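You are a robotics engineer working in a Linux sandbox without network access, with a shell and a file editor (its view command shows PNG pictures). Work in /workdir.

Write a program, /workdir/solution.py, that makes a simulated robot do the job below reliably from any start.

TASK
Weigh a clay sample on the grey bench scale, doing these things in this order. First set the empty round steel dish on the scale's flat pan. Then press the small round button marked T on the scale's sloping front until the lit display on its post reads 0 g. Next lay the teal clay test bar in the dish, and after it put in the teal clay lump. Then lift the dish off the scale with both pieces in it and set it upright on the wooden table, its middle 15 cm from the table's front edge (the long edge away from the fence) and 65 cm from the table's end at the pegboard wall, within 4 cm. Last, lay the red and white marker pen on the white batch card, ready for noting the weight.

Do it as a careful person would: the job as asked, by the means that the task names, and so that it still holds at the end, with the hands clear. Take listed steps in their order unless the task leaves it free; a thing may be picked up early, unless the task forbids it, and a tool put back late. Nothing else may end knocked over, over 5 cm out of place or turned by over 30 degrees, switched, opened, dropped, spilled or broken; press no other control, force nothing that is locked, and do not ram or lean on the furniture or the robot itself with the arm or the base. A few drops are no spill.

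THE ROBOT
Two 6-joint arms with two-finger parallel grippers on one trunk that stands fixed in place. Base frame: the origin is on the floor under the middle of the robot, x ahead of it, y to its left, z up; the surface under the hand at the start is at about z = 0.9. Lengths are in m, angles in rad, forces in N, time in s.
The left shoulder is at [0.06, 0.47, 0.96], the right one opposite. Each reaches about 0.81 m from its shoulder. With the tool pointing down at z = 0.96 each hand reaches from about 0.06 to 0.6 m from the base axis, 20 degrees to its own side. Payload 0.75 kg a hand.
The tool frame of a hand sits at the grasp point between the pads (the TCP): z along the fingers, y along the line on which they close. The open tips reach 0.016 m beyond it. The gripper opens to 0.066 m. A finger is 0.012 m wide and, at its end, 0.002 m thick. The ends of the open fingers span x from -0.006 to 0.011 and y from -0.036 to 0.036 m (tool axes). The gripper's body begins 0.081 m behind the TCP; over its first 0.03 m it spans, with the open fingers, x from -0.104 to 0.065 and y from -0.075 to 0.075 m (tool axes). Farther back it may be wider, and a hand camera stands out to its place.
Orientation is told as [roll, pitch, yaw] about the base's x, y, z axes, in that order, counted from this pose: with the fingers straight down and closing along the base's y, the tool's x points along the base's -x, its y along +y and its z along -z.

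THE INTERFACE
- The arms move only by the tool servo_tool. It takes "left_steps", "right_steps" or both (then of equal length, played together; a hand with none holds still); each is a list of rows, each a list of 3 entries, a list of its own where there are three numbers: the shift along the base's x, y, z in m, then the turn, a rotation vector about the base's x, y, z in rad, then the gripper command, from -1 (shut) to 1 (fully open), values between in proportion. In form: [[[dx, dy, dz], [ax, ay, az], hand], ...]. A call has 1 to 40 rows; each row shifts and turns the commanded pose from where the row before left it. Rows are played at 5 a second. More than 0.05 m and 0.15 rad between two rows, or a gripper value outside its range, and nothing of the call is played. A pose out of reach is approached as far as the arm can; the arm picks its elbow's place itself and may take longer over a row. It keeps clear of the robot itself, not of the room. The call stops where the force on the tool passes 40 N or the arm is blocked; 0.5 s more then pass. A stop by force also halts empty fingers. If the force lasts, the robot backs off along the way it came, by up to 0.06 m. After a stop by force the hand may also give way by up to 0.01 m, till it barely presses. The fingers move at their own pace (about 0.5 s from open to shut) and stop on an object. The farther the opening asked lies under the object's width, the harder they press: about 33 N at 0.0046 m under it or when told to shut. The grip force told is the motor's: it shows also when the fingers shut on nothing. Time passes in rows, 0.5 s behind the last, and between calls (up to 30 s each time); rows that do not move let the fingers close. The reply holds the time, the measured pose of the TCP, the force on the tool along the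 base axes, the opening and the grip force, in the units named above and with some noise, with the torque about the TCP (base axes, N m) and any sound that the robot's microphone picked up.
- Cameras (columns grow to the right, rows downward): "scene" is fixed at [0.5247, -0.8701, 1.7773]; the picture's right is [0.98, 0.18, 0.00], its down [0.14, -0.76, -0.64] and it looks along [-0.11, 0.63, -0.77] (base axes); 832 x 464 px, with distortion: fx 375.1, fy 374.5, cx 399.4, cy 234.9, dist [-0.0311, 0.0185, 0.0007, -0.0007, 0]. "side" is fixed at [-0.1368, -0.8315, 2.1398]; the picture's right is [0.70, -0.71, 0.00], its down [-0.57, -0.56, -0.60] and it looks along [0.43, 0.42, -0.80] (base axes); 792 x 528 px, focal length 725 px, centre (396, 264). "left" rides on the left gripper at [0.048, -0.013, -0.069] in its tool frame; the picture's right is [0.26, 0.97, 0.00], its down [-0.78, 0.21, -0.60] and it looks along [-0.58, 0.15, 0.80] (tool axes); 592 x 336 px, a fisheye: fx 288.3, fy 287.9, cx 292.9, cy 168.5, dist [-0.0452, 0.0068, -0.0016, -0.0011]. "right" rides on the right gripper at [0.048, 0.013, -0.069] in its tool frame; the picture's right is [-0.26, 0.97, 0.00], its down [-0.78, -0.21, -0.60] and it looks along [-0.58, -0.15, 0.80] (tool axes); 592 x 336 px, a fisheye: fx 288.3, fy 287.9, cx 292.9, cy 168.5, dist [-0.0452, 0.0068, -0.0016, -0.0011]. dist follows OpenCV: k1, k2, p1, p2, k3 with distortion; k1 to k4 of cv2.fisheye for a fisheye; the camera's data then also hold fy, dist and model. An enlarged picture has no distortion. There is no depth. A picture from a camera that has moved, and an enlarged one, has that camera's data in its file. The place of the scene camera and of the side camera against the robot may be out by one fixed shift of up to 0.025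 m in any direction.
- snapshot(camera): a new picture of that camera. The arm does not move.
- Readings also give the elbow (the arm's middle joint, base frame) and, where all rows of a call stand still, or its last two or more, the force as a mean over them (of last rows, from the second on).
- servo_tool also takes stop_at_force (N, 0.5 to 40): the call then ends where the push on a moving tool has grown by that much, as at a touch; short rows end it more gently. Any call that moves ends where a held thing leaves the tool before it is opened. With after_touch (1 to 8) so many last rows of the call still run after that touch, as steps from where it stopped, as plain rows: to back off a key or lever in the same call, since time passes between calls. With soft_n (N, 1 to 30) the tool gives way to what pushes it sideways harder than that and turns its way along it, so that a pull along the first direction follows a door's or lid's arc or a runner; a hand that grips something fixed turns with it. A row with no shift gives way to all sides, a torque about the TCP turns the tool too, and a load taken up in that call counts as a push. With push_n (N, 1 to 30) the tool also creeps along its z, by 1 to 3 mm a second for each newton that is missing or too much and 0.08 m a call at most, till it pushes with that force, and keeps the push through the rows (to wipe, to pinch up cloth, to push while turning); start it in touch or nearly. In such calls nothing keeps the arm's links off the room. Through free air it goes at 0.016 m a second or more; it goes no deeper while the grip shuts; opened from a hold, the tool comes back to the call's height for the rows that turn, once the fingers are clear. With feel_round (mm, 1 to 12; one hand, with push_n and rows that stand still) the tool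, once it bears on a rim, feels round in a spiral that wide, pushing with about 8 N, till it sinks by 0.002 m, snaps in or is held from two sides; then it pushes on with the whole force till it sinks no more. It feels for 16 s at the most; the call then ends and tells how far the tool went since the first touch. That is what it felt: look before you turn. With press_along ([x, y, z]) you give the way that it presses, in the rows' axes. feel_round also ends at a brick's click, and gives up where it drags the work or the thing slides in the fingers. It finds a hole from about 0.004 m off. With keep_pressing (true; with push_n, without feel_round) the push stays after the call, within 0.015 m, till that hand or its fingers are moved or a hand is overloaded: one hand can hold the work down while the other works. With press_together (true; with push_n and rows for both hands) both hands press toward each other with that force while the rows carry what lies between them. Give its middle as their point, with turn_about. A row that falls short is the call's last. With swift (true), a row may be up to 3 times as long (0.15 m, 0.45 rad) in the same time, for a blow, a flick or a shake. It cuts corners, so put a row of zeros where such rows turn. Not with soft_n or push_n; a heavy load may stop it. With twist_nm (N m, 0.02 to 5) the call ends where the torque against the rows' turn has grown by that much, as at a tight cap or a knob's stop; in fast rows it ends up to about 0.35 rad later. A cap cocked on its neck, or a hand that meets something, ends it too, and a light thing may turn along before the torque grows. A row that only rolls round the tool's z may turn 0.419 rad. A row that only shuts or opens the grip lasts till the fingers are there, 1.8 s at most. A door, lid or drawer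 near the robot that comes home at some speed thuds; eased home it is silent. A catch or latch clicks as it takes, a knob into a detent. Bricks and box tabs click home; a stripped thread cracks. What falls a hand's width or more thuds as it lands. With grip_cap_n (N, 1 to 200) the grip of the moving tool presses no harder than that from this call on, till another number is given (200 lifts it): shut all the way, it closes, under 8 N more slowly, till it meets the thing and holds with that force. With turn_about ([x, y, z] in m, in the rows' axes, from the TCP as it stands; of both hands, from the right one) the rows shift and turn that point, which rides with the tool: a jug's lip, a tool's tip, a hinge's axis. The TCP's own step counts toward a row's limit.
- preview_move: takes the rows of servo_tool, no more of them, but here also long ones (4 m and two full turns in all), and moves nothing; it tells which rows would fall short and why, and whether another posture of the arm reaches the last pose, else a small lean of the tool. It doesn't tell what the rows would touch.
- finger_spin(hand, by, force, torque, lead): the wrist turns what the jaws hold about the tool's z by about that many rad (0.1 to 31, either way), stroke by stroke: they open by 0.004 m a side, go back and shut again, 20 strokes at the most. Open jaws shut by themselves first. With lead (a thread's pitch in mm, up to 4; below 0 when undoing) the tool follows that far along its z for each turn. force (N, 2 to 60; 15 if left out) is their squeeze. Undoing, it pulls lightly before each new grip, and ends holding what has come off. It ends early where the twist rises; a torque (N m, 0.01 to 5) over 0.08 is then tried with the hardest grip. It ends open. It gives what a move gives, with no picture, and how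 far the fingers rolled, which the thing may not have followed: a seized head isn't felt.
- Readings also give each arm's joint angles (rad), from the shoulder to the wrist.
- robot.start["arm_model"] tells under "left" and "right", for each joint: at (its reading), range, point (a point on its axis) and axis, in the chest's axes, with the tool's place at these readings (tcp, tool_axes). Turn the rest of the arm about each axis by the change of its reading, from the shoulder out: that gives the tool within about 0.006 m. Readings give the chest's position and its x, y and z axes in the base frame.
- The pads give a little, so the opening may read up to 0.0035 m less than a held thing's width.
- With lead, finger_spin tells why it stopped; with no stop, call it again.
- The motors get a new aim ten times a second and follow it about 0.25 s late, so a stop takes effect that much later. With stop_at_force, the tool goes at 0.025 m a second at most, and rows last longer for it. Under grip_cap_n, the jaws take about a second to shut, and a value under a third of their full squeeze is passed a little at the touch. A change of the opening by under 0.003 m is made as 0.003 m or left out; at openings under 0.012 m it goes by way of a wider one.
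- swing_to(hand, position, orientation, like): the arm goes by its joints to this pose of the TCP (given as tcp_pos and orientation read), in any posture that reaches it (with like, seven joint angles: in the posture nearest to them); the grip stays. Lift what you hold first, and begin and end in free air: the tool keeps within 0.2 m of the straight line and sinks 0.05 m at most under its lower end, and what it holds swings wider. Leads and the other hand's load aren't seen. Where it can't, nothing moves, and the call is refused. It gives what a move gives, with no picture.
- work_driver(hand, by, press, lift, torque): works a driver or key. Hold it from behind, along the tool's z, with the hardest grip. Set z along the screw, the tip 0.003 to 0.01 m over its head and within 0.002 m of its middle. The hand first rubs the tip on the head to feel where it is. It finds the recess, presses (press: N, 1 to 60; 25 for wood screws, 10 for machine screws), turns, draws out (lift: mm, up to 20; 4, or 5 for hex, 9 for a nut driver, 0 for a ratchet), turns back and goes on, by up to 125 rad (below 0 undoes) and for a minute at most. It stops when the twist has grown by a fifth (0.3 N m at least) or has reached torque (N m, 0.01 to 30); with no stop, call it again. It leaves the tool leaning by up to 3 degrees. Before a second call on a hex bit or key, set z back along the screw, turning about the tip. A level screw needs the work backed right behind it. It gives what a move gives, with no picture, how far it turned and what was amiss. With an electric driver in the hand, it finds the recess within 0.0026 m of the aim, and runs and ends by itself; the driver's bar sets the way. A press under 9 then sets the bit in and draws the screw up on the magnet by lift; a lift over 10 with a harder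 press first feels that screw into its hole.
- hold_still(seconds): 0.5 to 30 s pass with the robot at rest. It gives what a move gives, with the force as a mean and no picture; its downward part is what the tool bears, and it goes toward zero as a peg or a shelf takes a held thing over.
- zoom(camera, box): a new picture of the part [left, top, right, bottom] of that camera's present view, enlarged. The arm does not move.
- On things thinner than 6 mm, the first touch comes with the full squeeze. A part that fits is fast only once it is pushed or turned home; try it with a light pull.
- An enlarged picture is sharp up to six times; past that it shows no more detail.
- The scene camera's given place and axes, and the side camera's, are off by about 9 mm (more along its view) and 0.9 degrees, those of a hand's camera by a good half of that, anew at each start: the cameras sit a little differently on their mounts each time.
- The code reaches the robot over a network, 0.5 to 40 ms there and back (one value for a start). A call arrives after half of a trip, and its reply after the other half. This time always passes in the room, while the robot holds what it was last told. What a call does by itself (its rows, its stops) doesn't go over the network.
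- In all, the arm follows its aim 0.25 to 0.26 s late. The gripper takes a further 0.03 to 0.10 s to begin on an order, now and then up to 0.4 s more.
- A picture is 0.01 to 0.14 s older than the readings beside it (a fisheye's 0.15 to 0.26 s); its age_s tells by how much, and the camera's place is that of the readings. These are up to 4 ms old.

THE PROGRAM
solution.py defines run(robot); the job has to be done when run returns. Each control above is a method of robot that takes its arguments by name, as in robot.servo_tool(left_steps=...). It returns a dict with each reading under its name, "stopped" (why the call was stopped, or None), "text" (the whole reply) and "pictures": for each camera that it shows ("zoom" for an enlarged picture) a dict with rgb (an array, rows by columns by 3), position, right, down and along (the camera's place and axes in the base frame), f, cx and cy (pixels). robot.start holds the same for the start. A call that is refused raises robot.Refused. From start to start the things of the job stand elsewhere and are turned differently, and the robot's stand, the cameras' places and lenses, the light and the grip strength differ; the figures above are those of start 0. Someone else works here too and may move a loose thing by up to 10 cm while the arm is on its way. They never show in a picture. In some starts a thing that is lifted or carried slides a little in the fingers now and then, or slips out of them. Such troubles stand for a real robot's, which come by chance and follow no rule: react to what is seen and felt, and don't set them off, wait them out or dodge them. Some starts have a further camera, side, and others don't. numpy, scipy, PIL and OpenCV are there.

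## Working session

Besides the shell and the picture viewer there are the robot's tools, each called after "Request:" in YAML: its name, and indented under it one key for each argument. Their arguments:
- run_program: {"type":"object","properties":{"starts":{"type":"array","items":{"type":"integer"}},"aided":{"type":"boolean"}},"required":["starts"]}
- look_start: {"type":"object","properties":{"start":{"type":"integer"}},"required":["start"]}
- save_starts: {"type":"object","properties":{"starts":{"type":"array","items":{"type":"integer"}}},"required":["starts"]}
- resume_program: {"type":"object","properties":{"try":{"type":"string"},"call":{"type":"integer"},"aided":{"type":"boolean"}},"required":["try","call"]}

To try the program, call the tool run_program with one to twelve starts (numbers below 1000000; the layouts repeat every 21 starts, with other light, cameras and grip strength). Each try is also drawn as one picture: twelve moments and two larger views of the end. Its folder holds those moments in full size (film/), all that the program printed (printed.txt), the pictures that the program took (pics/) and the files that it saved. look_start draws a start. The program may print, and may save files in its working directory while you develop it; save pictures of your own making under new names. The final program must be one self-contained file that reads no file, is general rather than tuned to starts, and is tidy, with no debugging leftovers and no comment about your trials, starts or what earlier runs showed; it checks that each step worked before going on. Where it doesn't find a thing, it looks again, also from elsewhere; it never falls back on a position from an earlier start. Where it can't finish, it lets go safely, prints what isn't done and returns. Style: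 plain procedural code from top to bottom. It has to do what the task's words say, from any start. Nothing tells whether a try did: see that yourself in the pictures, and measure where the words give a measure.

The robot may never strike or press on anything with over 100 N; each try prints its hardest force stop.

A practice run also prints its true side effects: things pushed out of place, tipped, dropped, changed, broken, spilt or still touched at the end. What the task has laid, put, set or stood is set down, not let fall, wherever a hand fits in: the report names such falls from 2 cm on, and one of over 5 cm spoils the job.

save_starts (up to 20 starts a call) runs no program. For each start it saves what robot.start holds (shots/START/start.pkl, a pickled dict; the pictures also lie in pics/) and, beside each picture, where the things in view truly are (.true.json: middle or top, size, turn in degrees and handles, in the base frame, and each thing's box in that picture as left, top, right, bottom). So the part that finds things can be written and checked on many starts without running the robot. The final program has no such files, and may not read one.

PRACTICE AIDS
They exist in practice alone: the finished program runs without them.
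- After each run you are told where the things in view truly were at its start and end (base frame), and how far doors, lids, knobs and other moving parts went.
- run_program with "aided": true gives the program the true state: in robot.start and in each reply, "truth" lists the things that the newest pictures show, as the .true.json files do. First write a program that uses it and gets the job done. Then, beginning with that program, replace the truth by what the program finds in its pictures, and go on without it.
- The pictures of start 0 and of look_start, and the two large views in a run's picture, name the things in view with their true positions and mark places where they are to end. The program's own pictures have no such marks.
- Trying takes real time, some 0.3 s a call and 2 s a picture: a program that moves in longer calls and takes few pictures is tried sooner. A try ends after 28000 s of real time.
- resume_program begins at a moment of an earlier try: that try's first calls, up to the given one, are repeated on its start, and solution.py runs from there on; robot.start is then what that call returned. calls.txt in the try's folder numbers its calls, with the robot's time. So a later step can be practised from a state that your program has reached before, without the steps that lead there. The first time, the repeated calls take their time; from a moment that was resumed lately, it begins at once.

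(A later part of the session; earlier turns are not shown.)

```bash
cd /workdir/dev; ls -la . parts; cat build.sh; cat parts/00_head.py parts/10_kin.py parts/20_cam.py parts/25_scale.py
```

```text
.:
total 88672
drwxr-xr-x 3 agent agent     4096 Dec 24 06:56 .
drwxr-xr-x 8 agent agent     4096 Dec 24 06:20 ..
-rwxr-xr-x 1 agent agent      118 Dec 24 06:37 build.sh
-rw-r--r-- 1 agent agent 50357919 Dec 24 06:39 cal2.pkl
-rw-r--r-- 1 agent agent     2348 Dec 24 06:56 common.py
-rw-r--r-- 1 agent agent    29654 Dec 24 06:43 core.py
-rw-r--r-- 1 agent agent     1344 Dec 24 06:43 exp1.py
-rw-r--r-- 1 agent agent  1159177 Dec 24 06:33 fit.pkl
-rw-r--r-- 1 agent agent     1414 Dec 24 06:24 kin.py
drwxr-xr-x 2 agent agent     4096 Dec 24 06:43 parts
-rw-r--r-- 1 agent agent      966 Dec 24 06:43 rec.py
-rw-r--r-- 1 agent agent     4005 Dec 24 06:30 reg.py
-rw-r--r-- 1 agent agent 39158092 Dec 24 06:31 reg2.pkl
-rw-r--r-- 1 agent agent      959 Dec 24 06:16 t1.py
-rw-r--r-- 1 agent agent      717 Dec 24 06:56 t10.py
-rw-r--r-- 1 agent agent      306 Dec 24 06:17 t2.py
-rw-r--r-- 1 agent agent      692 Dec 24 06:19 t3.py
-rw-r--r-- 1 agent agent      180 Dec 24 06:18 t4.py
-rw-r--r-- 1 agent agent      402 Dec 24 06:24 t5.py
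-rw-r--r-- 1 agent agent      884 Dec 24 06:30 t6.py
-rw-r--r-- 1 agent agent     2546 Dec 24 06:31 t7.py
-rw-r--r-- 1 agent agent     1056 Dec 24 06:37 t8.py
-rw-r--r-- 1 agent agent     1509 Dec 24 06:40 t9.py

parts:
total 56
drwxr-xr-x 2 agent agent 4096 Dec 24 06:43 .
drwxr-xr-x 3 agent agent 4096 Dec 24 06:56 ..
-rw-r--r-- 1 agent agent 1040 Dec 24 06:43 00_head.py
-rw-r--r-- 1 agent agent 3073 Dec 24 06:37 10_kin.py
-rw-r--r-- 1 agent agent 3596 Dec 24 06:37 20_cam.py
-rw-r--r-- 1 agent agent  907 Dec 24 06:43 25_scale.py
-rw-r--r-- 1 agent agent 8876 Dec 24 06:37 30_cal.py
-rw-r--r-- 1 agent agent 6216 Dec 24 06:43 50_clear.py
-rw-r--r-- 1 agent agent 4582 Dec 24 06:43 60_move.py
-rw-r--r-- 1 agent agent 1364 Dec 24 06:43 70_survey.py
#!/bin/bash
cd /workdir/dev; cat parts/[0-9]*.py > core.py
if [ -n "$1" ]; then cat core.py "$@" > ../solution.py; fi
"""Weighs a clay sample on the bench scale, then lays the marker pen on the batch card."""
import itertools

import cv2
import numpy as np
from scipy.optimize import minimize
from scipy.spatial.transform import Rotation

# ---------------------------------------------------------------- sizes of the things (m)

TABLE_Z = 0.9
GOAL_FROM_FRONT, GOAL_FROM_END = 0.15, 0.65
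OPEN = 0.066

# The scale's own frame lies on the table under the middle of the pan; x runs towards the post.
PAN_TOP = 0.105
SCALE_BOXES = [((-0.2, -0.157, 0.0), (0.124, 0.157, PAN_TOP)),
               ((0.124, -0.016, 0.0), (0.156, 0.016, 0.33)),
               ((0.118, -0.092, 0.32), (0.162, 0.092, 0.42))]
BUTTON = np.array([-0.165, -0.06, 0.066])
BUTTON_AXIS = np.array([0.51, 0.0, -0.86])

DISH_HEIGHT, DISH_RIM, DISH_FLOOR, DISH_THICKNESS = 0.042, 0.0735, 0.066, 0.002
HALF_SIZE = {"bar": np.array([0.05, 0.015, 0.0125]), "lump": np.array([0.022, 0.019, 0.014]),
             "pen": np.array([0.0675, 0.009, 0.009]), "card": np.array([0.0635, 0.038, 0.001])}

# ---------------------------------------------------------------- arm kinematics

SHOULDER = {"left": np.array([0.06, 0.47, 0.96]), "right": np.array([0.06, -0.47, 0.96])}
JOINT_SIGN = {"left": np.array([-1.0, 1, 1, -1, 1, -1]), "right": np.ones(6)}
UPPER_ARM, UPPER_BEND, FOREARM, TOOL_LENGTH = 0.3059, 0.1974, 0.300, 0.200
JOINT_LOW = np.array([-1.6, -1.75, 0.035, -2.95, 0.25, -2.95])
JOINT_HIGH = np.array([1.6, 1.19, 2.9, 2.95, 2.13, 2.95])
WRIST_REACH = 0.599
DOWN = np.diag([-1.0, 1.0, -1.0])
UP = np.array([0.0, 0.0, 1.0])


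def unit(v):
    return v / (np.linalg.norm(v, axis=-1, keepdims=True) + 1e-12)


def turn(vector):
    """Rotation matrices from rotation vectors."""
    vector = np.asarray(vector, float)
    return Rotation.from_rotvec(vector.reshape(-1, 3)).as_matrix().reshape(vector.shape + (3,))


def turn_vector(matrix):
    return Rotation.from_matrix(matrix).as_rotvec()


def about(axis, angle):
    """Rotation matrices about the x (0), y (1) or z (2) axis."""
    matrix = np.zeros(np.shape(angle) + (3, 3))
    i, j = (axis + 1) % 3, (axis + 2) % 3
    matrix[..., axis, axis] = 1
    matrix[..., i, i] = matrix[..., j, j] = np.cos(angle)
    matrix[..., j, i] = np.sin(angle)
    matrix[..., i, j] = -np.sin(angle)
    return matrix


def rotate(matrix, vector):
    return np.einsum("...ij,...j->...i", matrix, vector)


def arm_pose(hand, q):
    """TCP, tool axes and elbow for joint angles (any leading shape)."""
    waist = about(2, q[..., 0])
    elbow = SHOULDER[hand] + UPPER_ARM * (waist @ about(1, q[..., 1] + UPPER_BEND))[..., 2]
    forearm = waist @ about(1, q[..., 1] + q[..., 2])
    axes = forearm @ about(2, q[..., 3]) @ about(1, q[..., 4]) @ about(2, q[..., 5])
    return elbow + FOREARM * forearm[..., 2] + TOOL_LENGTH * axes[..., 2], axes, elbow


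def arm_joints(hand, tcp, axes):
    """Elbow-up joint angles for tool poses, and the length from shoulder to wrist."""
    wrist = tcp - TOOL_LENGTH * axes[..., 2] - SHOULDER[hand]
    stretch = np.linalg.norm(wrist, axis=-1)
    d = np.clip(stretch, 0.05, UPPER_ARM + FOREARM - 1e-4)
    waist = np.arctan2(wrist[..., 1], wrist[..., 0])
    line = np.arctan2(np.hypot(wrist[..., 0], wrist[..., 1]), wrist[..., 2])
    upper = line - np.arccos((UPPER_ARM ** 2 + d * d - FOREARM ** 2) / (2 * UPPER_ARM * d))
    fore = line + np.arccos((FOREARM ** 2 + d * d - UPPER_ARM ** 2) / (2 * FOREARM * d))
    m = np.swapaxes(about(2, waist) @ about(1, fore), -1, -2) @ axes
    q = np.stack([waist, upper - UPPER_BEND, fore - upper + UPPER_BEND,
                  np.arctan2(m[..., 1, 2], m[..., 0, 2]), np.arccos(np.clip(m[..., 2, 2], -1, 1)),
                  np.arctan2(m[..., 2, 1], -m[..., 2, 0])], -1)
    return q, stretch


def read_joints(reply, hand):
    return np.array(reply[hand + "_joint angles"])[[0, 1, 3, 4, 5, 6]] * JOINT_SIGN[hand]


def tool_axes(heading, tilt, roll):
    """Fingers down, their tips tilted towards the heading, then rolled about the tool's z."""
    return about(2, heading) @ about(1, -np.asarray(tilt, float)) @ DOWN @ about(2, roll)


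# ---------------------------------------------------------------- pictures

def camera_axes(picture):
    return np.stack([picture["right"], picture["down"], picture["along"]], 1)


def placed(picture, position, axes):
    return dict(picture, position=position, right=axes[:, 0], down=axes[:, 1], along=axes[:, 2])


def project(picture, points):
    """Pixel indices (column, row) of points; those behind the camera fall far outside."""
    x, y, z = np.moveaxis((points - picture["position"]) @ camera_axes(picture), -1, 0)
    if picture.get("model") == "fisheye":
        r = np.hypot(x, y) + 1e-12
        angle = np.arctan2(r, z)
        k, s = picture["dist"], angle * angle
        gain = angle * (1 + s * (k[0] + s * (k[1] + s * (k[2] + s * k[3])))) / r
        a, b, ahead = x * gain, y * gain, angle < 1.08
    else:
        a, b = x / np.maximum(z, 1e-3), y / np.maximum(z, 1e-3)
        s = a * a + b * b
        ahead = (z > 0.01) & (s < 4)
        if "dist" in picture:
            k1, k2, p1, p2, k3 = picture["dist"]
            gain = 1 + s * (k1 + s * (k2 + s * k3))
            a, b = (a * gain + 2 * p1 * a * b + p2 * (s + 2 * a * a),
                    b * gain + 2 * p2 * a * b + p1 * (s + 2 * b * b))
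    pixels = np.stack([picture["cx"] - 0.5 + picture["f"] * a,
                       picture["cy"] - 0.5 + picture.get("fy", picture["f"]) * b], -1)
    return np.where(ahead[..., None], pixels, -9999.0)


def in_picture(picture, pixels, border=2):
    rows, columns = picture["rgb"].shape[:2]
    return ((pixels >= border) & (pixels <= [columns - 1 - border, rows - 1 - border])).all(-1)


def sample(image, pixels):
    """Bilinear look-up of an image at pixels of any leading shape; zero outside."""
    flat = pixels.reshape(-1, 2).astype(np.float32)
    padded = np.zeros((-(-len(flat) // 1024) * 1024, 2), np.float32)
    padded[:len(flat)] = flat
    values = cv2.remap(image, padded.reshape(-1, 1024, 2), None, cv2.INTER_LINEAR)
    values = values.reshape((-1,) + image.shape[2:])[:len(flat)]
    return values.reshape(pixels.shape[:-1] + image.shape[2:])


def plane_grid(low, high, step, z):
    """Points of a level plane; rows run along x and columns along y."""
    x, y = np.meshgrid(np.arange(low[0], high[0], step), np.arange(low[1], high[1], step), indexing="ij")
    return np.stack([x, y, np.full_like(x, z)], -1)


def top_view(picture, grid):
    """The picture as it falls on a plane grid, smoothed where it is finer than the grid."""
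    middle = grid[len(grid) // 2, grid.shape[1] // 2]
    distance = min(np.linalg.norm(middle - picture["position"]), 1.5 * (picture["position"][2] - middle[2]))
    pixels_per_cell = picture["f"] * (grid[1, 0, 0] - grid[0, 0, 0]) / max(distance, 0.05)
    image = cv2.GaussianBlur(picture["rgb"].astype(np.float32), (0, 0), np.clip(0.35 * pixels_per_cell, 0.3, 2.5))
    return sample(image, project(picture, grid))


def hit_plane(origin, rays, z):
    return origin + rays * ((z - origin[..., 2:]) / np.minimum(rays[..., 2:], -0.02))


def chroma(image):
    """Two colour measures that do not depend on brightness: red over blue, and purple over green."""
    level = np.log(image.astype(np.float32) + 6)
    return np.stack([level[..., 0] - level[..., 2], level[..., 0] + level[..., 2] - 2 * level[..., 1]], -1)


def disc(diameter):
    return cv2.getStructuringElement(cv2.MORPH_ELLIPSE, (diameter, diameter))


def grown(mask, diameter):
    return cv2.dilate(mask.astype(np.uint8), disc(diameter)) > 0


def shrunk(mask, diameter):
    return cv2.erode(mask.astype(np.uint8), disc(diameter)) > 0


def to_scale(scale, points):
    return (points - [scale[0], scale[1], TABLE_Z]) @ about(2, scale[2])


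def from_scale(scale, points):
    return np.asarray(points) @ about(2, scale[2]).T + [scale[0], scale[1], TABLE_Z]


def hidden_by_scale(eye, points, scale, margin):
    """Which points the scale, grown by a margin, hides from the eye."""
    eye = to_scale(scale, eye).astype(np.float32)
    inverse = 1 / (to_scale(scale, points).astype(np.float32) - eye + np.float32(1e-9))
    hidden = np.zeros(points.shape[:-1], bool)
    for low, high in SCALE_BOXES:
        enter, leave = np.float32(0), np.float32(1)
        for k in range(3):
            a, b = [inverse[..., k] * np.float32(side - eye[k]) for side in (low[k] - margin, high[k] + margin)]
            enter, leave = np.maximum(enter, np.minimum(a, b)), np.minimum(leave, np.maximum(a, b))
        hidden |= enter < leave
    return hidden
```

```bash
cd /workdir/dev; cat parts/30_cal.py parts/50_clear.py
```

```text
# ---------------------------------------------------------------- calibration on the wood's grain
# Each hand picture is matched to the grain that the fixed cameras see. One fit then gives the
# true places of the fixed cameras, the zero offsets of the joints and the hand cameras' mounts.

MAP_LOW, MAP_STEP = np.array([0.1, -1.1]), 0.002
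TABLE_MAP = plane_grid(MAP_LOW, (1.1, 1.1), MAP_STEP, TABLE_Z)
GRAIN_BANDS = [(2.0, 10.0), (0.9, 5.0)]
CALIBRATION = {"scene": slice(0, 6), "side": slice(6, 12), "left": slice(12, 24), "right": slice(24, 36)}
FIXED_SPREAD = [0.015] * 3 + [0.012] * 3
ARM_SPREAD = [0.012] * 3 + [0.035] * 3 + [0.004] * 3 + [0.006] * 3
CALIBRATION_SPREAD = np.array(FIXED_SPREAD * 2 + ARM_SPREAD * 2)


def corrected(picture, calibration):
    """The picture with its camera where the calibration says that it truly was."""
    name, (position, axes) = picture["camera"], picture["told"]
    c = calibration[CALIBRATION[name]]
    if name in SHOULDER:
        tcp, tool, _ = arm_pose(name, np.stack([picture["joints"], picture["joints"] + c[:6]]))
        position = tcp[1] + tool[1] @ (tool[0].T @ (position - tcp[0]) + c[6:9])
        return placed(picture, position, tool[1] @ turn(c[9:]) @ tool[0].T @ axes)
    return placed(picture, position + c[:3], turn(c[3:]) @ axes)


def wood_colour(view, region):
    """Chroma and brightness of the wood: the commonest warm colour in a region of a top view."""
    colour, level = chroma(view[region]), view[region].mean(-1)
    warm = (level > 60) & (colour[:, 0] > 0.15)
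    if warm.sum() < 500:
        return None
    warm &= colour[:, 0] > np.percentile(colour[warm, 0], 75) - 0.12
    return np.median(colour[warm], 0), np.median(level[warm])


def wood_mask(view, wood):
    """Bare table in a top view, knots and cracks included."""
    off = np.abs(chroma(cv2.GaussianBlur(view, (0, 0), 1.0)) - wood[0])
    mask = (off[..., 0] < 0.14) & (off[..., 1] < 0.09) & (view.mean(-1) > 0.45 * wood[1])
    return shrunk(grown(shrunk(mask, 3), 17), 21)


def grain(view, mask, band):
    """Band-passed brightness of even contrast, zero outside the mask."""
    weight = mask.astype(np.float32)

    def smooth(values, sigma):
        return cv2.GaussianBlur(values * weight, (0, 0), sigma) / (cv2.GaussianBlur(weight, (0, 0), sigma) + 1e-4)

    level = np.log(view.mean(-1) + 6)
    detail = smooth(level, band[0]) - smooth(level, band[1])
    return detail / np.sqrt(smooth(detail * detail, 12) + 1e-4) * weight


def table_wood(picture, scale, reach):
    """Top view of the table from a picture, and its mask of bare wood within reach of the camera."""
    view = top_view(picture, TABLE_MAP)
    near = np.linalg.norm(TABLE_MAP[..., :2] - picture["position"][:2], axis=-1) < reach
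    near &= (view.max(-1) > 0) & ~hidden_by_scale(picture["position"], TABLE_MAP, scale, 0.02)
    wood = wood_colour(view, near & (np.abs(TABLE_MAP[..., 0] - 0.6) < 0.3) & (np.abs(TABLE_MAP[..., 1]) < 0.7))
    return view, near & (wood_mask(view, wood) if wood else False)


def grain_map(picture, scale):
    """Per band: grain, its slopes along x and y, and where it is valid."""
    view, mask = table_wood(picture, scale, 3.0)
    layers = [grain(view, mask, band) for band in GRAIN_BANDS]
    return [np.dstack([g, *np.gradient(g, MAP_STEP), shrunk(mask, 3)]).astype(np.float32) for g in layers]


def grain_rays(picture, scale):
    """Rays from a hand camera to bare wood, and the grain (per band) that each one sees."""
    view, mask = table_wood(picture, scale, min(0.5, 3 * (picture["position"][2] - TABLE_Z)))
    if mask.sum() < 3000:
        return None
    cells = tuple(np.random.default_rng(0).permutation(np.argwhere(mask))[:9000].T)
    return TABLE_MAP[cells] - picture["position"], [grain(view, mask, band)[cells] for band in GRAIN_BANDS]


def on_map(layer, points):
    return sample(layer, ((points[..., :2] - MAP_LOW) / MAP_STEP)[..., ::-1])


def slide_onto_grain(origin, rays, seen, layer, change, rounds):
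    """Improves a camera's shift and turn so that its grain fits the map; gives the correlation too."""
    prior = np.array([0.025] * 3 + [0.06] * 3) ** -2.0
    for _ in range(rounds):
        points = hit_plane(origin + change[:3], rays @ turn(change[3:]).T, TABLE_Z)
        arms = points - origin - change[:3]
        mapped = on_map(layer, points)
        valid = mapped[:, 3] > 0.99
        if valid.mean() < 0.25:
            return change, 0.0, valid
        error = seen - mapped[:, 0]
        slope = np.c_[mapped[:, 1:3], -(mapped[:, 1:3] * arms[:, :2]).sum(1) / arms[:, 2]]
        jacobian = np.c_[slope, np.cross(arms, slope)]
        weighted = jacobian.T * (valid * 300 / len(rays) / (1 + (error / 0.7) ** 2))
        change = change + np.linalg.solve(weighted @ jacobian + np.diag(prior), 1.5 * weighted @ error - prior * change)
    a, b = seen[valid], mapped[valid, 0]
    return change, a @ b / np.sqrt((a @ a) * (b @ b) + 1e-9), valid


def match_grain(picture, rays, seen, fixed, layers, wide):
    """Pairs of rays, from a hand picture and a fixed one, that meet on the table; or None."""
    origin = picture["position"]
    guesses = [np.zeros(6)]
    if wide:
        angles = np.radians(np.arange(-7.5, 7.6, 1.25))
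        turns = np.stack(np.meshgrid(angles, angles, angles), -1).reshape(-1, 3)
        points = hit_plane(origin, np.swapaxes(turn(turns) @ rays[:900].T, 1, 2), TABLE_Z)
        coarse = layers[0][..., 0].copy()
        for shift in [(dx, dy, 0) for dx in (-0.02, 0, 0.02) for dy in (-0.02, 0.02)]:
            score = on_map(coarse, points + shift) @ seen[0][:900]
            guesses += [np.r_[shift, turns[k]] for k in np.argsort(-score)[:3]]
    tried = []
    for change in guesses:
        for band in (0, 1):
            change, fit, _ = slide_onto_grain(origin, rays[:2500], seen[band][:2500], layers[band], change, 8)
        tried.append((fit, change))
    change = max(tried, key=lambda t: t[0])[1]
    change, fit, valid = slide_onto_grain(origin, rays, seen[1], layers[1], change, 20)
    if fit < 0.55:
        return None
    rays = rays[valid][:40]
    points = hit_plane(origin + change[:3], rays @ turn(change[3:]).T, TABLE_Z)
    return {"pictures": (picture, fixed), "fit": fit,
            "rays": (rays @ camera_axes(picture), (points - fixed["position"]) @ camera_axes(fixed))}


def match_misses(matches, calibration):
    """How far apart (x, y) the paired rays of each match land on the table."""
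    cameras = {id(p): p for match in matches for p in match["pictures"]}
    cameras = {key: corrected(p, calibration) for key, p in cameras.items()}
    misses = []
    for match in matches:
        a, b = [hit_plane(cameras[id(p)]["position"], rays @ camera_axes(cameras[id(p)]).T, TABLE_Z)
                for p, rays in zip(match["pictures"], match["rays"])]
        misses.append((a - b)[:, :2])
    return np.array(misses)


def fit_calibration(matches, calibration):
    """Robust fit of all calibration figures; also gives each match's remaining miss."""
    spread = np.array([0.003, 0.008])
    for tolerance in (0.03, 0.015, 0.008, 0.004, 0.003, 0.002, 0.002, 0.002):
        misses = match_misses(matches, calibration)
        size = np.sqrt(((misses * [1, 0.5]) ** 2).sum(-1).mean(-1))
        weight = (1 / (1 + (size / tolerance) ** 2))[:, None, None] / spread
        jacobian = np.stack([((match_misses(matches, calibration + step) - misses) * weight).ravel() / 1e-5
                             for step in 1e-5 * np.eye(len(calibration))], 1)
        prior = CALIBRATION_SPREAD ** -2.0
        calibration = calibration - np.linalg.solve(jacobian.T @ jacobian + np.diag(prior),
                                                    jacobian.T @ (misses * weight).ravel() + prior * calibration)
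    return calibration, size


def calibrate(fixed_pictures, hand_pictures, scale):
    """The calibration, and how many pictures agree with it for each camera."""
    calibration = np.zeros(len(CALIBRATION_SPREAD))
    agreeing = {name: 0 for name in CALIBRATION}
    for wide in (True, False):
        fixed = [corrected(p, calibration) for p in fixed_pictures]
        maps = [grain_map(p, scale) for p in fixed]
        matches = []
        for picture in [corrected(p, calibration) for p in hand_pictures]:
            seen = grain_rays(picture, scale)
            if seen:
                matches += [match_grain(picture, *seen, p, layers, wide) for p, layers in zip(fixed, maps)]
        matches = [m for m in matches if m]
        if not matches:
            return calibration, agreeing
        calibration, size = fit_calibration(matches, calibration)
    for name in agreeing:
        agreeing[name] = len({id(m["pictures"][0]) for m, miss in zip(matches, size)
                              if miss < 0.003 and name in [p["camera"] for p in m["pictures"]]})
    return calibration, agreeing


# ---------------------------------------------------------------- keeping clear

def hand_balls(opening):
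    """Balls (x, y, z, radius) in the tool's frame that cover the fingers, the gripper and the wrist."""
    balls = []
    for side in (-1, 1):
        for z, back, front, radius in [(0.0135, -0.003, 0.008, 0.0025), (0.005, -0.005, 0.01, 0.0035),
                                       (-0.007, -0.009, 0.013, 0.005), (-0.02, -0.013, 0.017, 0.007),
                                       (-0.035, -0.017, 0.022, 0.009), (-0.052, -0.02, 0.026, 0.013),
                                       (-0.07, -0.02, 0.022, 0.015)]:
            balls += [(x, side * (opening / 2 + radius), z, radius) for x in (back, (back + front) / 2, front)]
    balls += [(x, y, -0.091, 0.011) for x in (-0.018, 0.018) for y in (-0.064, -0.04, 0.04, 0.064)]
    balls += [(0.052, y, -0.076, 0.015) for y in (-0.013, 0.013)]
    balls += [(x, y, z, 0.016) for x, z in ((-0.095, -0.11), (-0.072, -0.119)) for y in (-0.011, 0.011)]
    balls += [(0, 0, -0.115, 0.04), (0, 0, -0.16, 0.035), (0, 0, -0.2, 0.04)]
    return np.array(balls)


def box_distance(points, low, high):
    outside = np.maximum(np.asarray(low) - points, points - np.asarray(high))
    return np.linalg.norm(np.maximum(outside, 0), axis=-1) + np.minimum(outside.max(-1), 0)


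def scale_distance(scale, points):
    local = to_scale(scale, points)
    body, post, display = [box_distance(local, *box) for box in SCALE_BOXES]
    slope = np.minimum((BUTTON - local) @ BUTTON_AXIS - 0.002, box_distance(local, (-0.12, -0.2, 0), (0.2, 0.2, 0.2)))
    return np.minimum(np.maximum(body, slope), np.minimum(post, display))


def dish_distance(base, points):
    radius = np.linalg.norm(points[..., :2] - base[:2], axis=-1)
    height = points[..., 2] - base[2]
    level = np.clip(height, 0, DISH_HEIGHT)
    wall = DISH_FLOOR + 0.001 + (DISH_RIM - DISH_FLOOR - 0.002) * level / DISH_HEIGHT
    return np.hypot(radius - wall, height - level) - 0.0015


def room_distance(world, points, ignore=()):
    """Distance from points to the nearest thing that is known to be there."""
    nearest = world["end"] - points[..., 1]
    if "table" not in ignore:
        nearest = np.minimum(nearest, points[..., 2] - TABLE_Z)
    if "scale" not in ignore:
        nearest = np.minimum(nearest, scale_distance(world["scale"], points))
    if "dish" not in ignore and world.get("dish") is not None:
        nearest = np.minimum(nearest, dish_distance(world["dish"], points))
    for name in ("bar", "lump", "pen"):
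        if name not in ignore and world.get(name) is not None:
            local = (points - world[name][:3]) @ about(2, world[name][3])
            rounding = 0.01 if name == "lump" else 0.0
            half = HALF_SIZE[name] - rounding
            nearest = np.minimum(nearest, box_distance(local, -half, half) - rounding)
    for x, y, radius, height in world["clutter"]:
        aside = np.hypot(points[..., 0] - x, points[..., 1] - y) - radius
        nearest = np.minimum(nearest, np.maximum(aside, points[..., 2] - TABLE_Z - height))
    return nearest


def ball_clearance(world, tcp, axes, balls, ignore=()):
    points = tcp[..., None, :] + balls[:, :3] @ np.swapaxes(axes, -1, -2)
    return (room_distance(world, points, ignore) - balls[:, 3]).min(-1)


def arm_clearance(world, hand, q, balls, ignore=()):
    """Least gap between the room and the hand's balls or the forearm."""
    tcp, axes, elbow = arm_pose(hand, q)
    wrist = tcp - TOOL_LENGTH * axes[..., 2]
    forearm = elbow[..., None, :] + np.linspace(0.2, 0.85, 4)[:, None] * (wrist - elbow)[..., None, :]
    return np.minimum(ball_clearance(world, tcp, axes, balls, ignore), room_distance(world, forearm).min(-1) - 0.04)


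def reach(world, hand, tcp, axes):
    """True joint angles for true tool poses, whether the arm can take them, and its stretch."""
    q, stretch = arm_joints(hand, tcp, axes)
    motors = q - joint_offsets(world, hand)
    possible = (stretch < WRIST_REACH) & (stretch > 0.2) & ((motors > JOINT_LOW) & (motors < JOINT_HIGH)).all(-1)
    return q, possible, stretch


def joint_offsets(world, hand):
    return world["calibration"][CALIBRATION[hand]][:6]


def joint_line(corners, steps=14):
    """Joint paths through the given corners (the last axis but one), straight between them."""
    part = np.linspace(0, 1, steps + 1)[1:, None]
    legs = [corners[..., k, None, :] * (1 - part) + corners[..., k + 1, None, :] * part
            for k in range(corners.shape[-2] - 1)]
    return np.concatenate([corners[..., :1, :]] + legs, -2)


def keeps_clear(gaps, wanted):
    """Whether paths keep the wanted gap, leaving out the way off their start and on to their end."""
    part = np.linspace(0, 1, gaps.shape[-1])
    needed = np.minimum(np.minimum(gaps[..., :1], wanted) - 0.002 + 0.1 * part,
                        np.minimum(gaps[..., -1:], wanted) - 0.002 + 0.1 * (1 - part))
    return (gaps >= np.minimum(needed, wanted - 0.002)).all(-1)


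def free_path(world, hand, start, end, balls):
    """The corners of a clear joint path, by way of raised and drawn-in poses if need be; or None."""
    def eased(q, rise, inward):
        tcp, axes, _ = arm_pose(hand, q)
        tcp = tcp + rise * UP - inward * np.r_[unit((tcp - SHOULDER[hand])[:2]), 0]
        q, possible, _ = reach(world, hand, tcp, axes)
        return q if possible else None

    routes = [[start, end]]
    for rise, inward in [(0.04, 0.01), (0.08, 0.03), (0.12, 0.06), (0.06, 0.1), (0.17, 0.1), (0.12, 0.18), (0.2, 0.2)]:
        first, last = eased(start, rise, inward), eased(end, rise, inward)
        routes += [[start] + [q for q in via if q is not None] + [end] for via in ([first], [last], [first, last])]
    home = reach(world, hand, *park_pose(world, hand))[0]
    routes += [route[:2] + [home] + route[-2:] for route in routes if len(route) == 4] + [[start, home, end]]
    for wanted in (0.04, 0.025, 0.012):
        for route in routes:
            if keeps_clear(arm_clearance(world, hand, joint_line(np.array(route)), balls), wanted):
                return np.array(route)
    return None


def park_pose(world, hand):
    return SHOULDER[hand] + [0.19, 0.0, 0.18], DOWN
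```

```bash
cd /workdir/dev; cat parts/60_move.py parts/70_survey.py rec.py exp1.py common.py t10.py
```

```text
# ---------------------------------------------------------------- moving and looking

def true_joints(world, hand):
    return read_joints(world["reply"], hand) + joint_offsets(world, hand)


def true_pose(world, hand):
    return arm_pose(hand, true_joints(world, hand))[:2]


def grip_value(opening):
    return float(np.clip(2 * opening / OPEN - 1, -1, 1))


def send(world, hand, rows, **options):
    """Plays rows in as many calls as they need; gives the reason if one was stopped."""
    for first in range(0, len(rows), 40):
        world["reply"] = world["robot"].servo_tool(**{hand + "_steps": rows[first:first + 40]}, **options)
        if world["reply"]["stopped"]:
            return world["reply"]["stopped"]
    return None


def follow(world, hand, path, speed):
    """Moves along a path of true joint angles from where the arm is, with a soft start and stop."""
    motors = path - joint_offsets(world, hand)
    tcp, axes, _ = arm_pose(hand, motors)
    shifts = np.linalg.norm(np.diff(tcp, axis=0), axis=1)
    turns = np.linalg.norm(turn_vector(axes[1:] @ np.swapaxes(axes[:-1], 1, 2)), axis=1)
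    swings = np.abs(np.diff(motors, axis=0)).max(1)
    length = np.r_[0, np.cumsum(np.maximum(shifts, np.maximum(turns, swings) / 4) + 1e-9)]
    count = int(np.ceil(length[-1] / (0.2 * speed))) + 2
    pace = np.minimum(np.minimum(np.arange(1, count + 1), np.arange(count, 0, -1)), 3)
    places = np.r_[0, np.cumsum(pace)] / pace.sum() * length[-1]
    tcp, axes, _ = arm_pose(hand, np.stack([np.interp(places, length, joint) for joint in motors.T], 1))
    turns = turn_vector(axes[1:] @ np.swapaxes(axes[:-1], 1, 2))
    grip = grip_value(world["opening"][hand])
    return send(world, hand, [[s.tolist(), t.tolist(), grip] for s, t in zip(np.diff(tcp, axis=0), turns)])


def straight(world, hand, tcp, axes, speed=0.06):
    """Moves the tool straight from where it is to a pose near by."""
    here, facing = true_pose(world, hand)
    part = np.linspace(0, 1, 9)[:, None]
    path, _ = arm_joints(hand, here + part * (tcp - here), turn(part * turn_vector(axes @ facing.T)) @ facing)
    return follow(world, hand, np.unwrap(path, axis=0), speed)


def settle(world, hand, tcp, axes, within=0.002, rounds=4):
    """Takes out what the soft joints have left of the way to a pose."""
    for _ in range(rounds):
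        here, facing = true_pose(world, hand)
        if np.linalg.norm(tcp - here) < within and np.linalg.norm(turn_vector(axes @ facing.T)) < 12 * within:
            break
        stopped = straight(world, hand, tcp, axes)
        if stopped:
            return stopped
    return None


def travel(world, hand, tcp, axes):
    """Takes the empty hand to a pose by a clear way; tells whether it got there."""
    end, possible, _ = reach(world, hand, tcp, axes)
    for _ in range(3 if possible else 0):
        route = free_path(world, hand, true_joints(world, hand), end, hand_balls(world["opening"][hand]))
        if route is None:
            return False
        legs = (follow(world, hand, joint_line(np.array([true_joints(world, hand), q])), 0.14) for q in route[1:])
        if not any(legs):
            return True
    return False


def set_fingers(world, hand, opening, **options):
    world["opening"][hand] = opening
    return send(world, hand, [[[0, 0, 0], [0, 0, 0], grip_value(opening)]], **options)


def tagged(world, picture, camera):
    """A picture with its camera's name, told place and arm readings, and corrected."""
    joints = read_joints(world["reply"], camera) if camera in SHOULDER else None
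    told = (np.array(picture["position"]), camera_axes(picture))
    return corrected(dict(picture, camera=camera, told=told, joints=joints), world["calibration"])


def snapshot(world, camera):
    return tagged(world, world["robot"].snapshot(camera=camera)["pictures"][camera], camera)


def close_up(world, camera, centre, radius):
    """An enlarged picture of a fixed camera around a point, or None if that is out of its view."""
    whole = corrected(world["fixed"][camera], world["calibration"])
    middle = project(whole, centre)
    if not in_picture(whole, middle, -20):
        return None
    size = np.array(whole["rgb"].shape[1::-1], float)
    half = size / size[1] * max(whole["f"] * radius / np.linalg.norm(centre - whole["position"]), size[1] / 12)
    half = np.minimum(half, size / 2)
    middle = np.clip(middle, half, size - half)
    box = [int(v) for v in np.r_[middle - half, middle + half]]
    return tagged(world, world["robot"].zoom(camera=camera, box=box)["pictures"]["zoom"], camera)


# ---------------------------------------------------------------- first look round

# Per pose: distance from the shoulder, y away from the scale, height, and heading (away from the
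# scale), tilt and roll of the tool in degrees.
SURVEY_POSES = [(0.33, 0.30, 1.15, 0, 0, 0), (0.45, 0.28, 1.09, 0, 0, 70), (0.50, 0.36, 1.07, 75, 25, 20),
                (0.70, 0.34, 1.04, 0, 42, 60), (0.60, 0.33, 1.04, 0, 18, 0), (0.66, 0.38, 1.06, 0, 35, -70),
                (0.48, 0.42, 1.08, -80, 25, 0), (0.40, 0.38, 1.10, 0, -10, -75)]


def survey_pictures(world, hand, poses):
    """Hand pictures of the bare table on that hand's side of the scale, from unlike postures."""
    side = np.sign(SHOULDER[hand][1])
    pictures = []
    for distance, away, z, heading, tilt, roll in poses:
        dy = np.clip(world["scale"][1] + side * away - SHOULDER[hand][1], -0.8 * distance, 0.8 * distance)
        dx = np.sqrt(distance ** 2 - dy ** 2)
        tcp = np.array([SHOULDER[hand][0] + dx, SHOULDER[hand][1] + dy, z])
        axes = tool_axes(np.arctan2(dy, dx) + side * np.radians(heading), np.radians(tilt), np.radians(roll))
        q, possible, _ = reach(world, hand, tcp, axes)
        if possible and arm_clearance(world, hand, q, hand_balls(OPEN)) > 0.06 and travel(world, hand, tcp, axes):
            pictures.append(snapshot(world, hand))
    return pictures




# ---- development only
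import pickle, time, sys
class Recorder:
    def __init__(self, robot):
        self.robot=robot; self.start=robot.start; self.Refused=robot.Refused; self.log=[('start',{},self.slim(robot.start))]
    def slim(self,r):
        r=dict(r); r.pop('text',None)
        r['pictures']={k:dict(p,rgb=cv2.imencode('.png',p['rgb'])[1]) for k,p in r.get('pictures',{}).items()}
        return r
    def __getattr__(self,name):
        def call(**kw):
            r=getattr(self.robot,name)(**kw); self.log.append((name,kw,self.slim(r)))
            if r.get('stopped'): print('   [call %d stopped: %s]'%(len(self.log)-1,r['stopped']))
            for k,v in r.items():
                if 'reach' in k or 'sound' in k or 'heard' in k: print('   [call %d %s: %s]'%(len(self.log)-1,k,v))
            return r
        return call
    def save(self): pickle.dump(self.log,open('log.pkl','wb'))
np.set_printoptions(precision=3,suppress=True,linewidth=200)
def run(robot):
    robot=Recorder(robot)
    try:
        T={t['name']:t for t in robot.start['truth']}
        world=dict(robot=robot,reply=robot.start,calibration=np.zeros(36),opening={'left':OPEN,'right':OPEN},clutter=[],end=0.68,
                   scale=np.r_[T['bench scale pan']['top'][:2],0])
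        world['end']=max(0.68,world['reply']['left_tcp_pos'][1]+0.15)
        world['fixed']={c:tagged(world,p,c) for c,p in robot.start['pictures'].items() if c not in SHOULDER}
        for h in SHOULDER: print(travel(world,h,*park_pose(world,h)))
        for c in world['fixed']: snapshot(world,c)
        for c in world['fixed']:
            close_up(world,c,np.array(T['steel parts dish']['centre']),0.15)
            close_up(world,c,np.array(T['clay test bar']['centre'])+[0,-0.08,0],0.22)
            close_up(world,c,np.array(T['bench scale']['centre']),0.3)
        for h in SHOULDER:
            for k,pose in enumerate(SURVEY_POSES):
                p=survey_pictures(world,h,[pose]); print(h,k,len(p),world['reply']['t'],world['reply'][h+'_force'])
                if h=='right' and k in (1,3,4) and abs(T['bench scale pan']['top'][1]+0.11)<0.005:
                    for c in world['fixed']: close_up(world,c,true_pose(world,h)[0]+[0,0,0.07],0.14)
            print(travel(world,h,*park_pose(world,h)))
    finally: robot.save()
import pickle, json, glob, numpy as np, cv2, os
def load(n):
    s=pickle.load(open(f'/workdir/shots/{n}/start.pkl','rb'))
    T={}
    for f in glob.glob(f'/workdir/shots/{n}/pics/*.true.json'):
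        for t in json.load(open(f))['things']:
            T[t['name']]=t
    return s,T
def sheet(ims,cols,path,scale=1.0):
    h=max(i.shape[0] for i in ims); w=max(i.shape[1] for i in ims)
    rows=(len(ims)+cols-1)//cols
    S=np.zeros((rows*h,cols*w,3),np.uint8)
    for k,i in enumerate(ims):
        if i.ndim==2: i=np.dstack([i]*3)
        S[(k//cols)*h:(k//cols)*h+i.shape[0],(k%cols)*w:(k%cols)*w+i.shape[1]]=i
    if scale!=1: S=cv2.resize(S,None,fx=scale,fy=scale,interpolation=cv2.INTER_AREA)
    cv2.imwrite(path,S[:,:,::-1])
def project(p,P):
    P=np.asarray(P,float); d=P-p['position']
    x=d@p['right']; y=d@p['down']; z=d@p['along']
    m=p.get('model'); fy=p.get('fy',p['f'])
    if m=='fisheye':
        r=np.hypot(x,y)+1e-12; th=np.arctan2(r,z); k=p['dist']
        td=th*(1+k[0]*th**2+k[1]*th**4+k[2]*th**6+k[3]*th**8)
        a,b=x/r*td,y/r*td
    else:
        a,b=x/z,y/z
        if m=='radial':
            k1,k2,p1,p2,k3=p['dist']; r2=a*a+b*b; g=1+k1*r2+k2*r2*r2+k3*r2**3
            a,b=a*g+2*p1*a*b+p2*(r2+2*a*a), b*g+p1*(r2+2*b*b)+2*p2*a*b
    return np.stack([p['cx']+p['f']*a,p['cy']+fy*b],-1)
def ortho(p,x0,x1,y0,y1,res,z=0.9):
    X,Y=np.meshgrid(np.arange(x0,x1,res),np.arange(y0,y1,res),indexing='ij')
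    P=np.stack([X,Y,np.full_like(X,z)],-1); uv=(project(p,P)-0.5*0).astype(np.float32)
    ok=((P-p['position'])@p['along']>0.01)
    uv[~ok]=-10
    return cv2.remap(p['rgb'],uv[...,0],uv[...,1],cv2.INTER_LINEAR)
np.set_printoptions(precision=3,suppress=True,linewidth=200)
def read_log(path):
    log=pickle.load(open(path+'/log.pkl','rb'))
    for n,kw,r in log:
        for p in r['pictures'].values(): p['rgb']=cv2.imdecode(p['rgb'],1)
    return log
def log_pictures(log,C):
    out=[]; last=log[0][2]
    for i,(n,kw,r) in enumerate(log):
        if 'left_joint angles' in r: last=r
        for k,p in r['pictures'].items():
            cam=kw['camera'] if k=='zoom' else k
            out.append(dict(p,camera=cam,told=(p['position'],C.camera_axes(p)),joints=C.read_joints(last,cam) if cam in C.SHOULDER else None,call=i,kind=n,reply=last,truth={t['name']:t for t in r.get('truth',[])}))
    return out
from common import *
import core as C, time, sys
for path in sorted(glob.glob('/workdir/runs/005_*')):
    n=int(path.split('start')[1]); log=read_log(path); P=log_pictures(log,C); T=load(n)[1]
    fixed=[p for p in P if p['kind']=='snapshot' and p['camera'] not in C.SHOULDER]
    hands=[p for p in P if p['kind']=='snapshot' and p['camera'] in C.SHOULDER]
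    t=time.time(); cal,ag=C.calibrate(fixed,hands,np.r_[np.array(T['bench scale pan']['top'][:2])+0.01,0])
    print(n,'%.0fs'%(time.time()-t),list(ag.values()),'L',np.round(np.degrees(cal[12:18]),1),'R',np.round(np.degrees(cal[24:30]),1),'mount',np.round(cal[18:21]*1000),np.round(cal[30:33]*1000),flush=True)
    pickle.dump(cal,open(path+'/cal.pkl','wb'))
```

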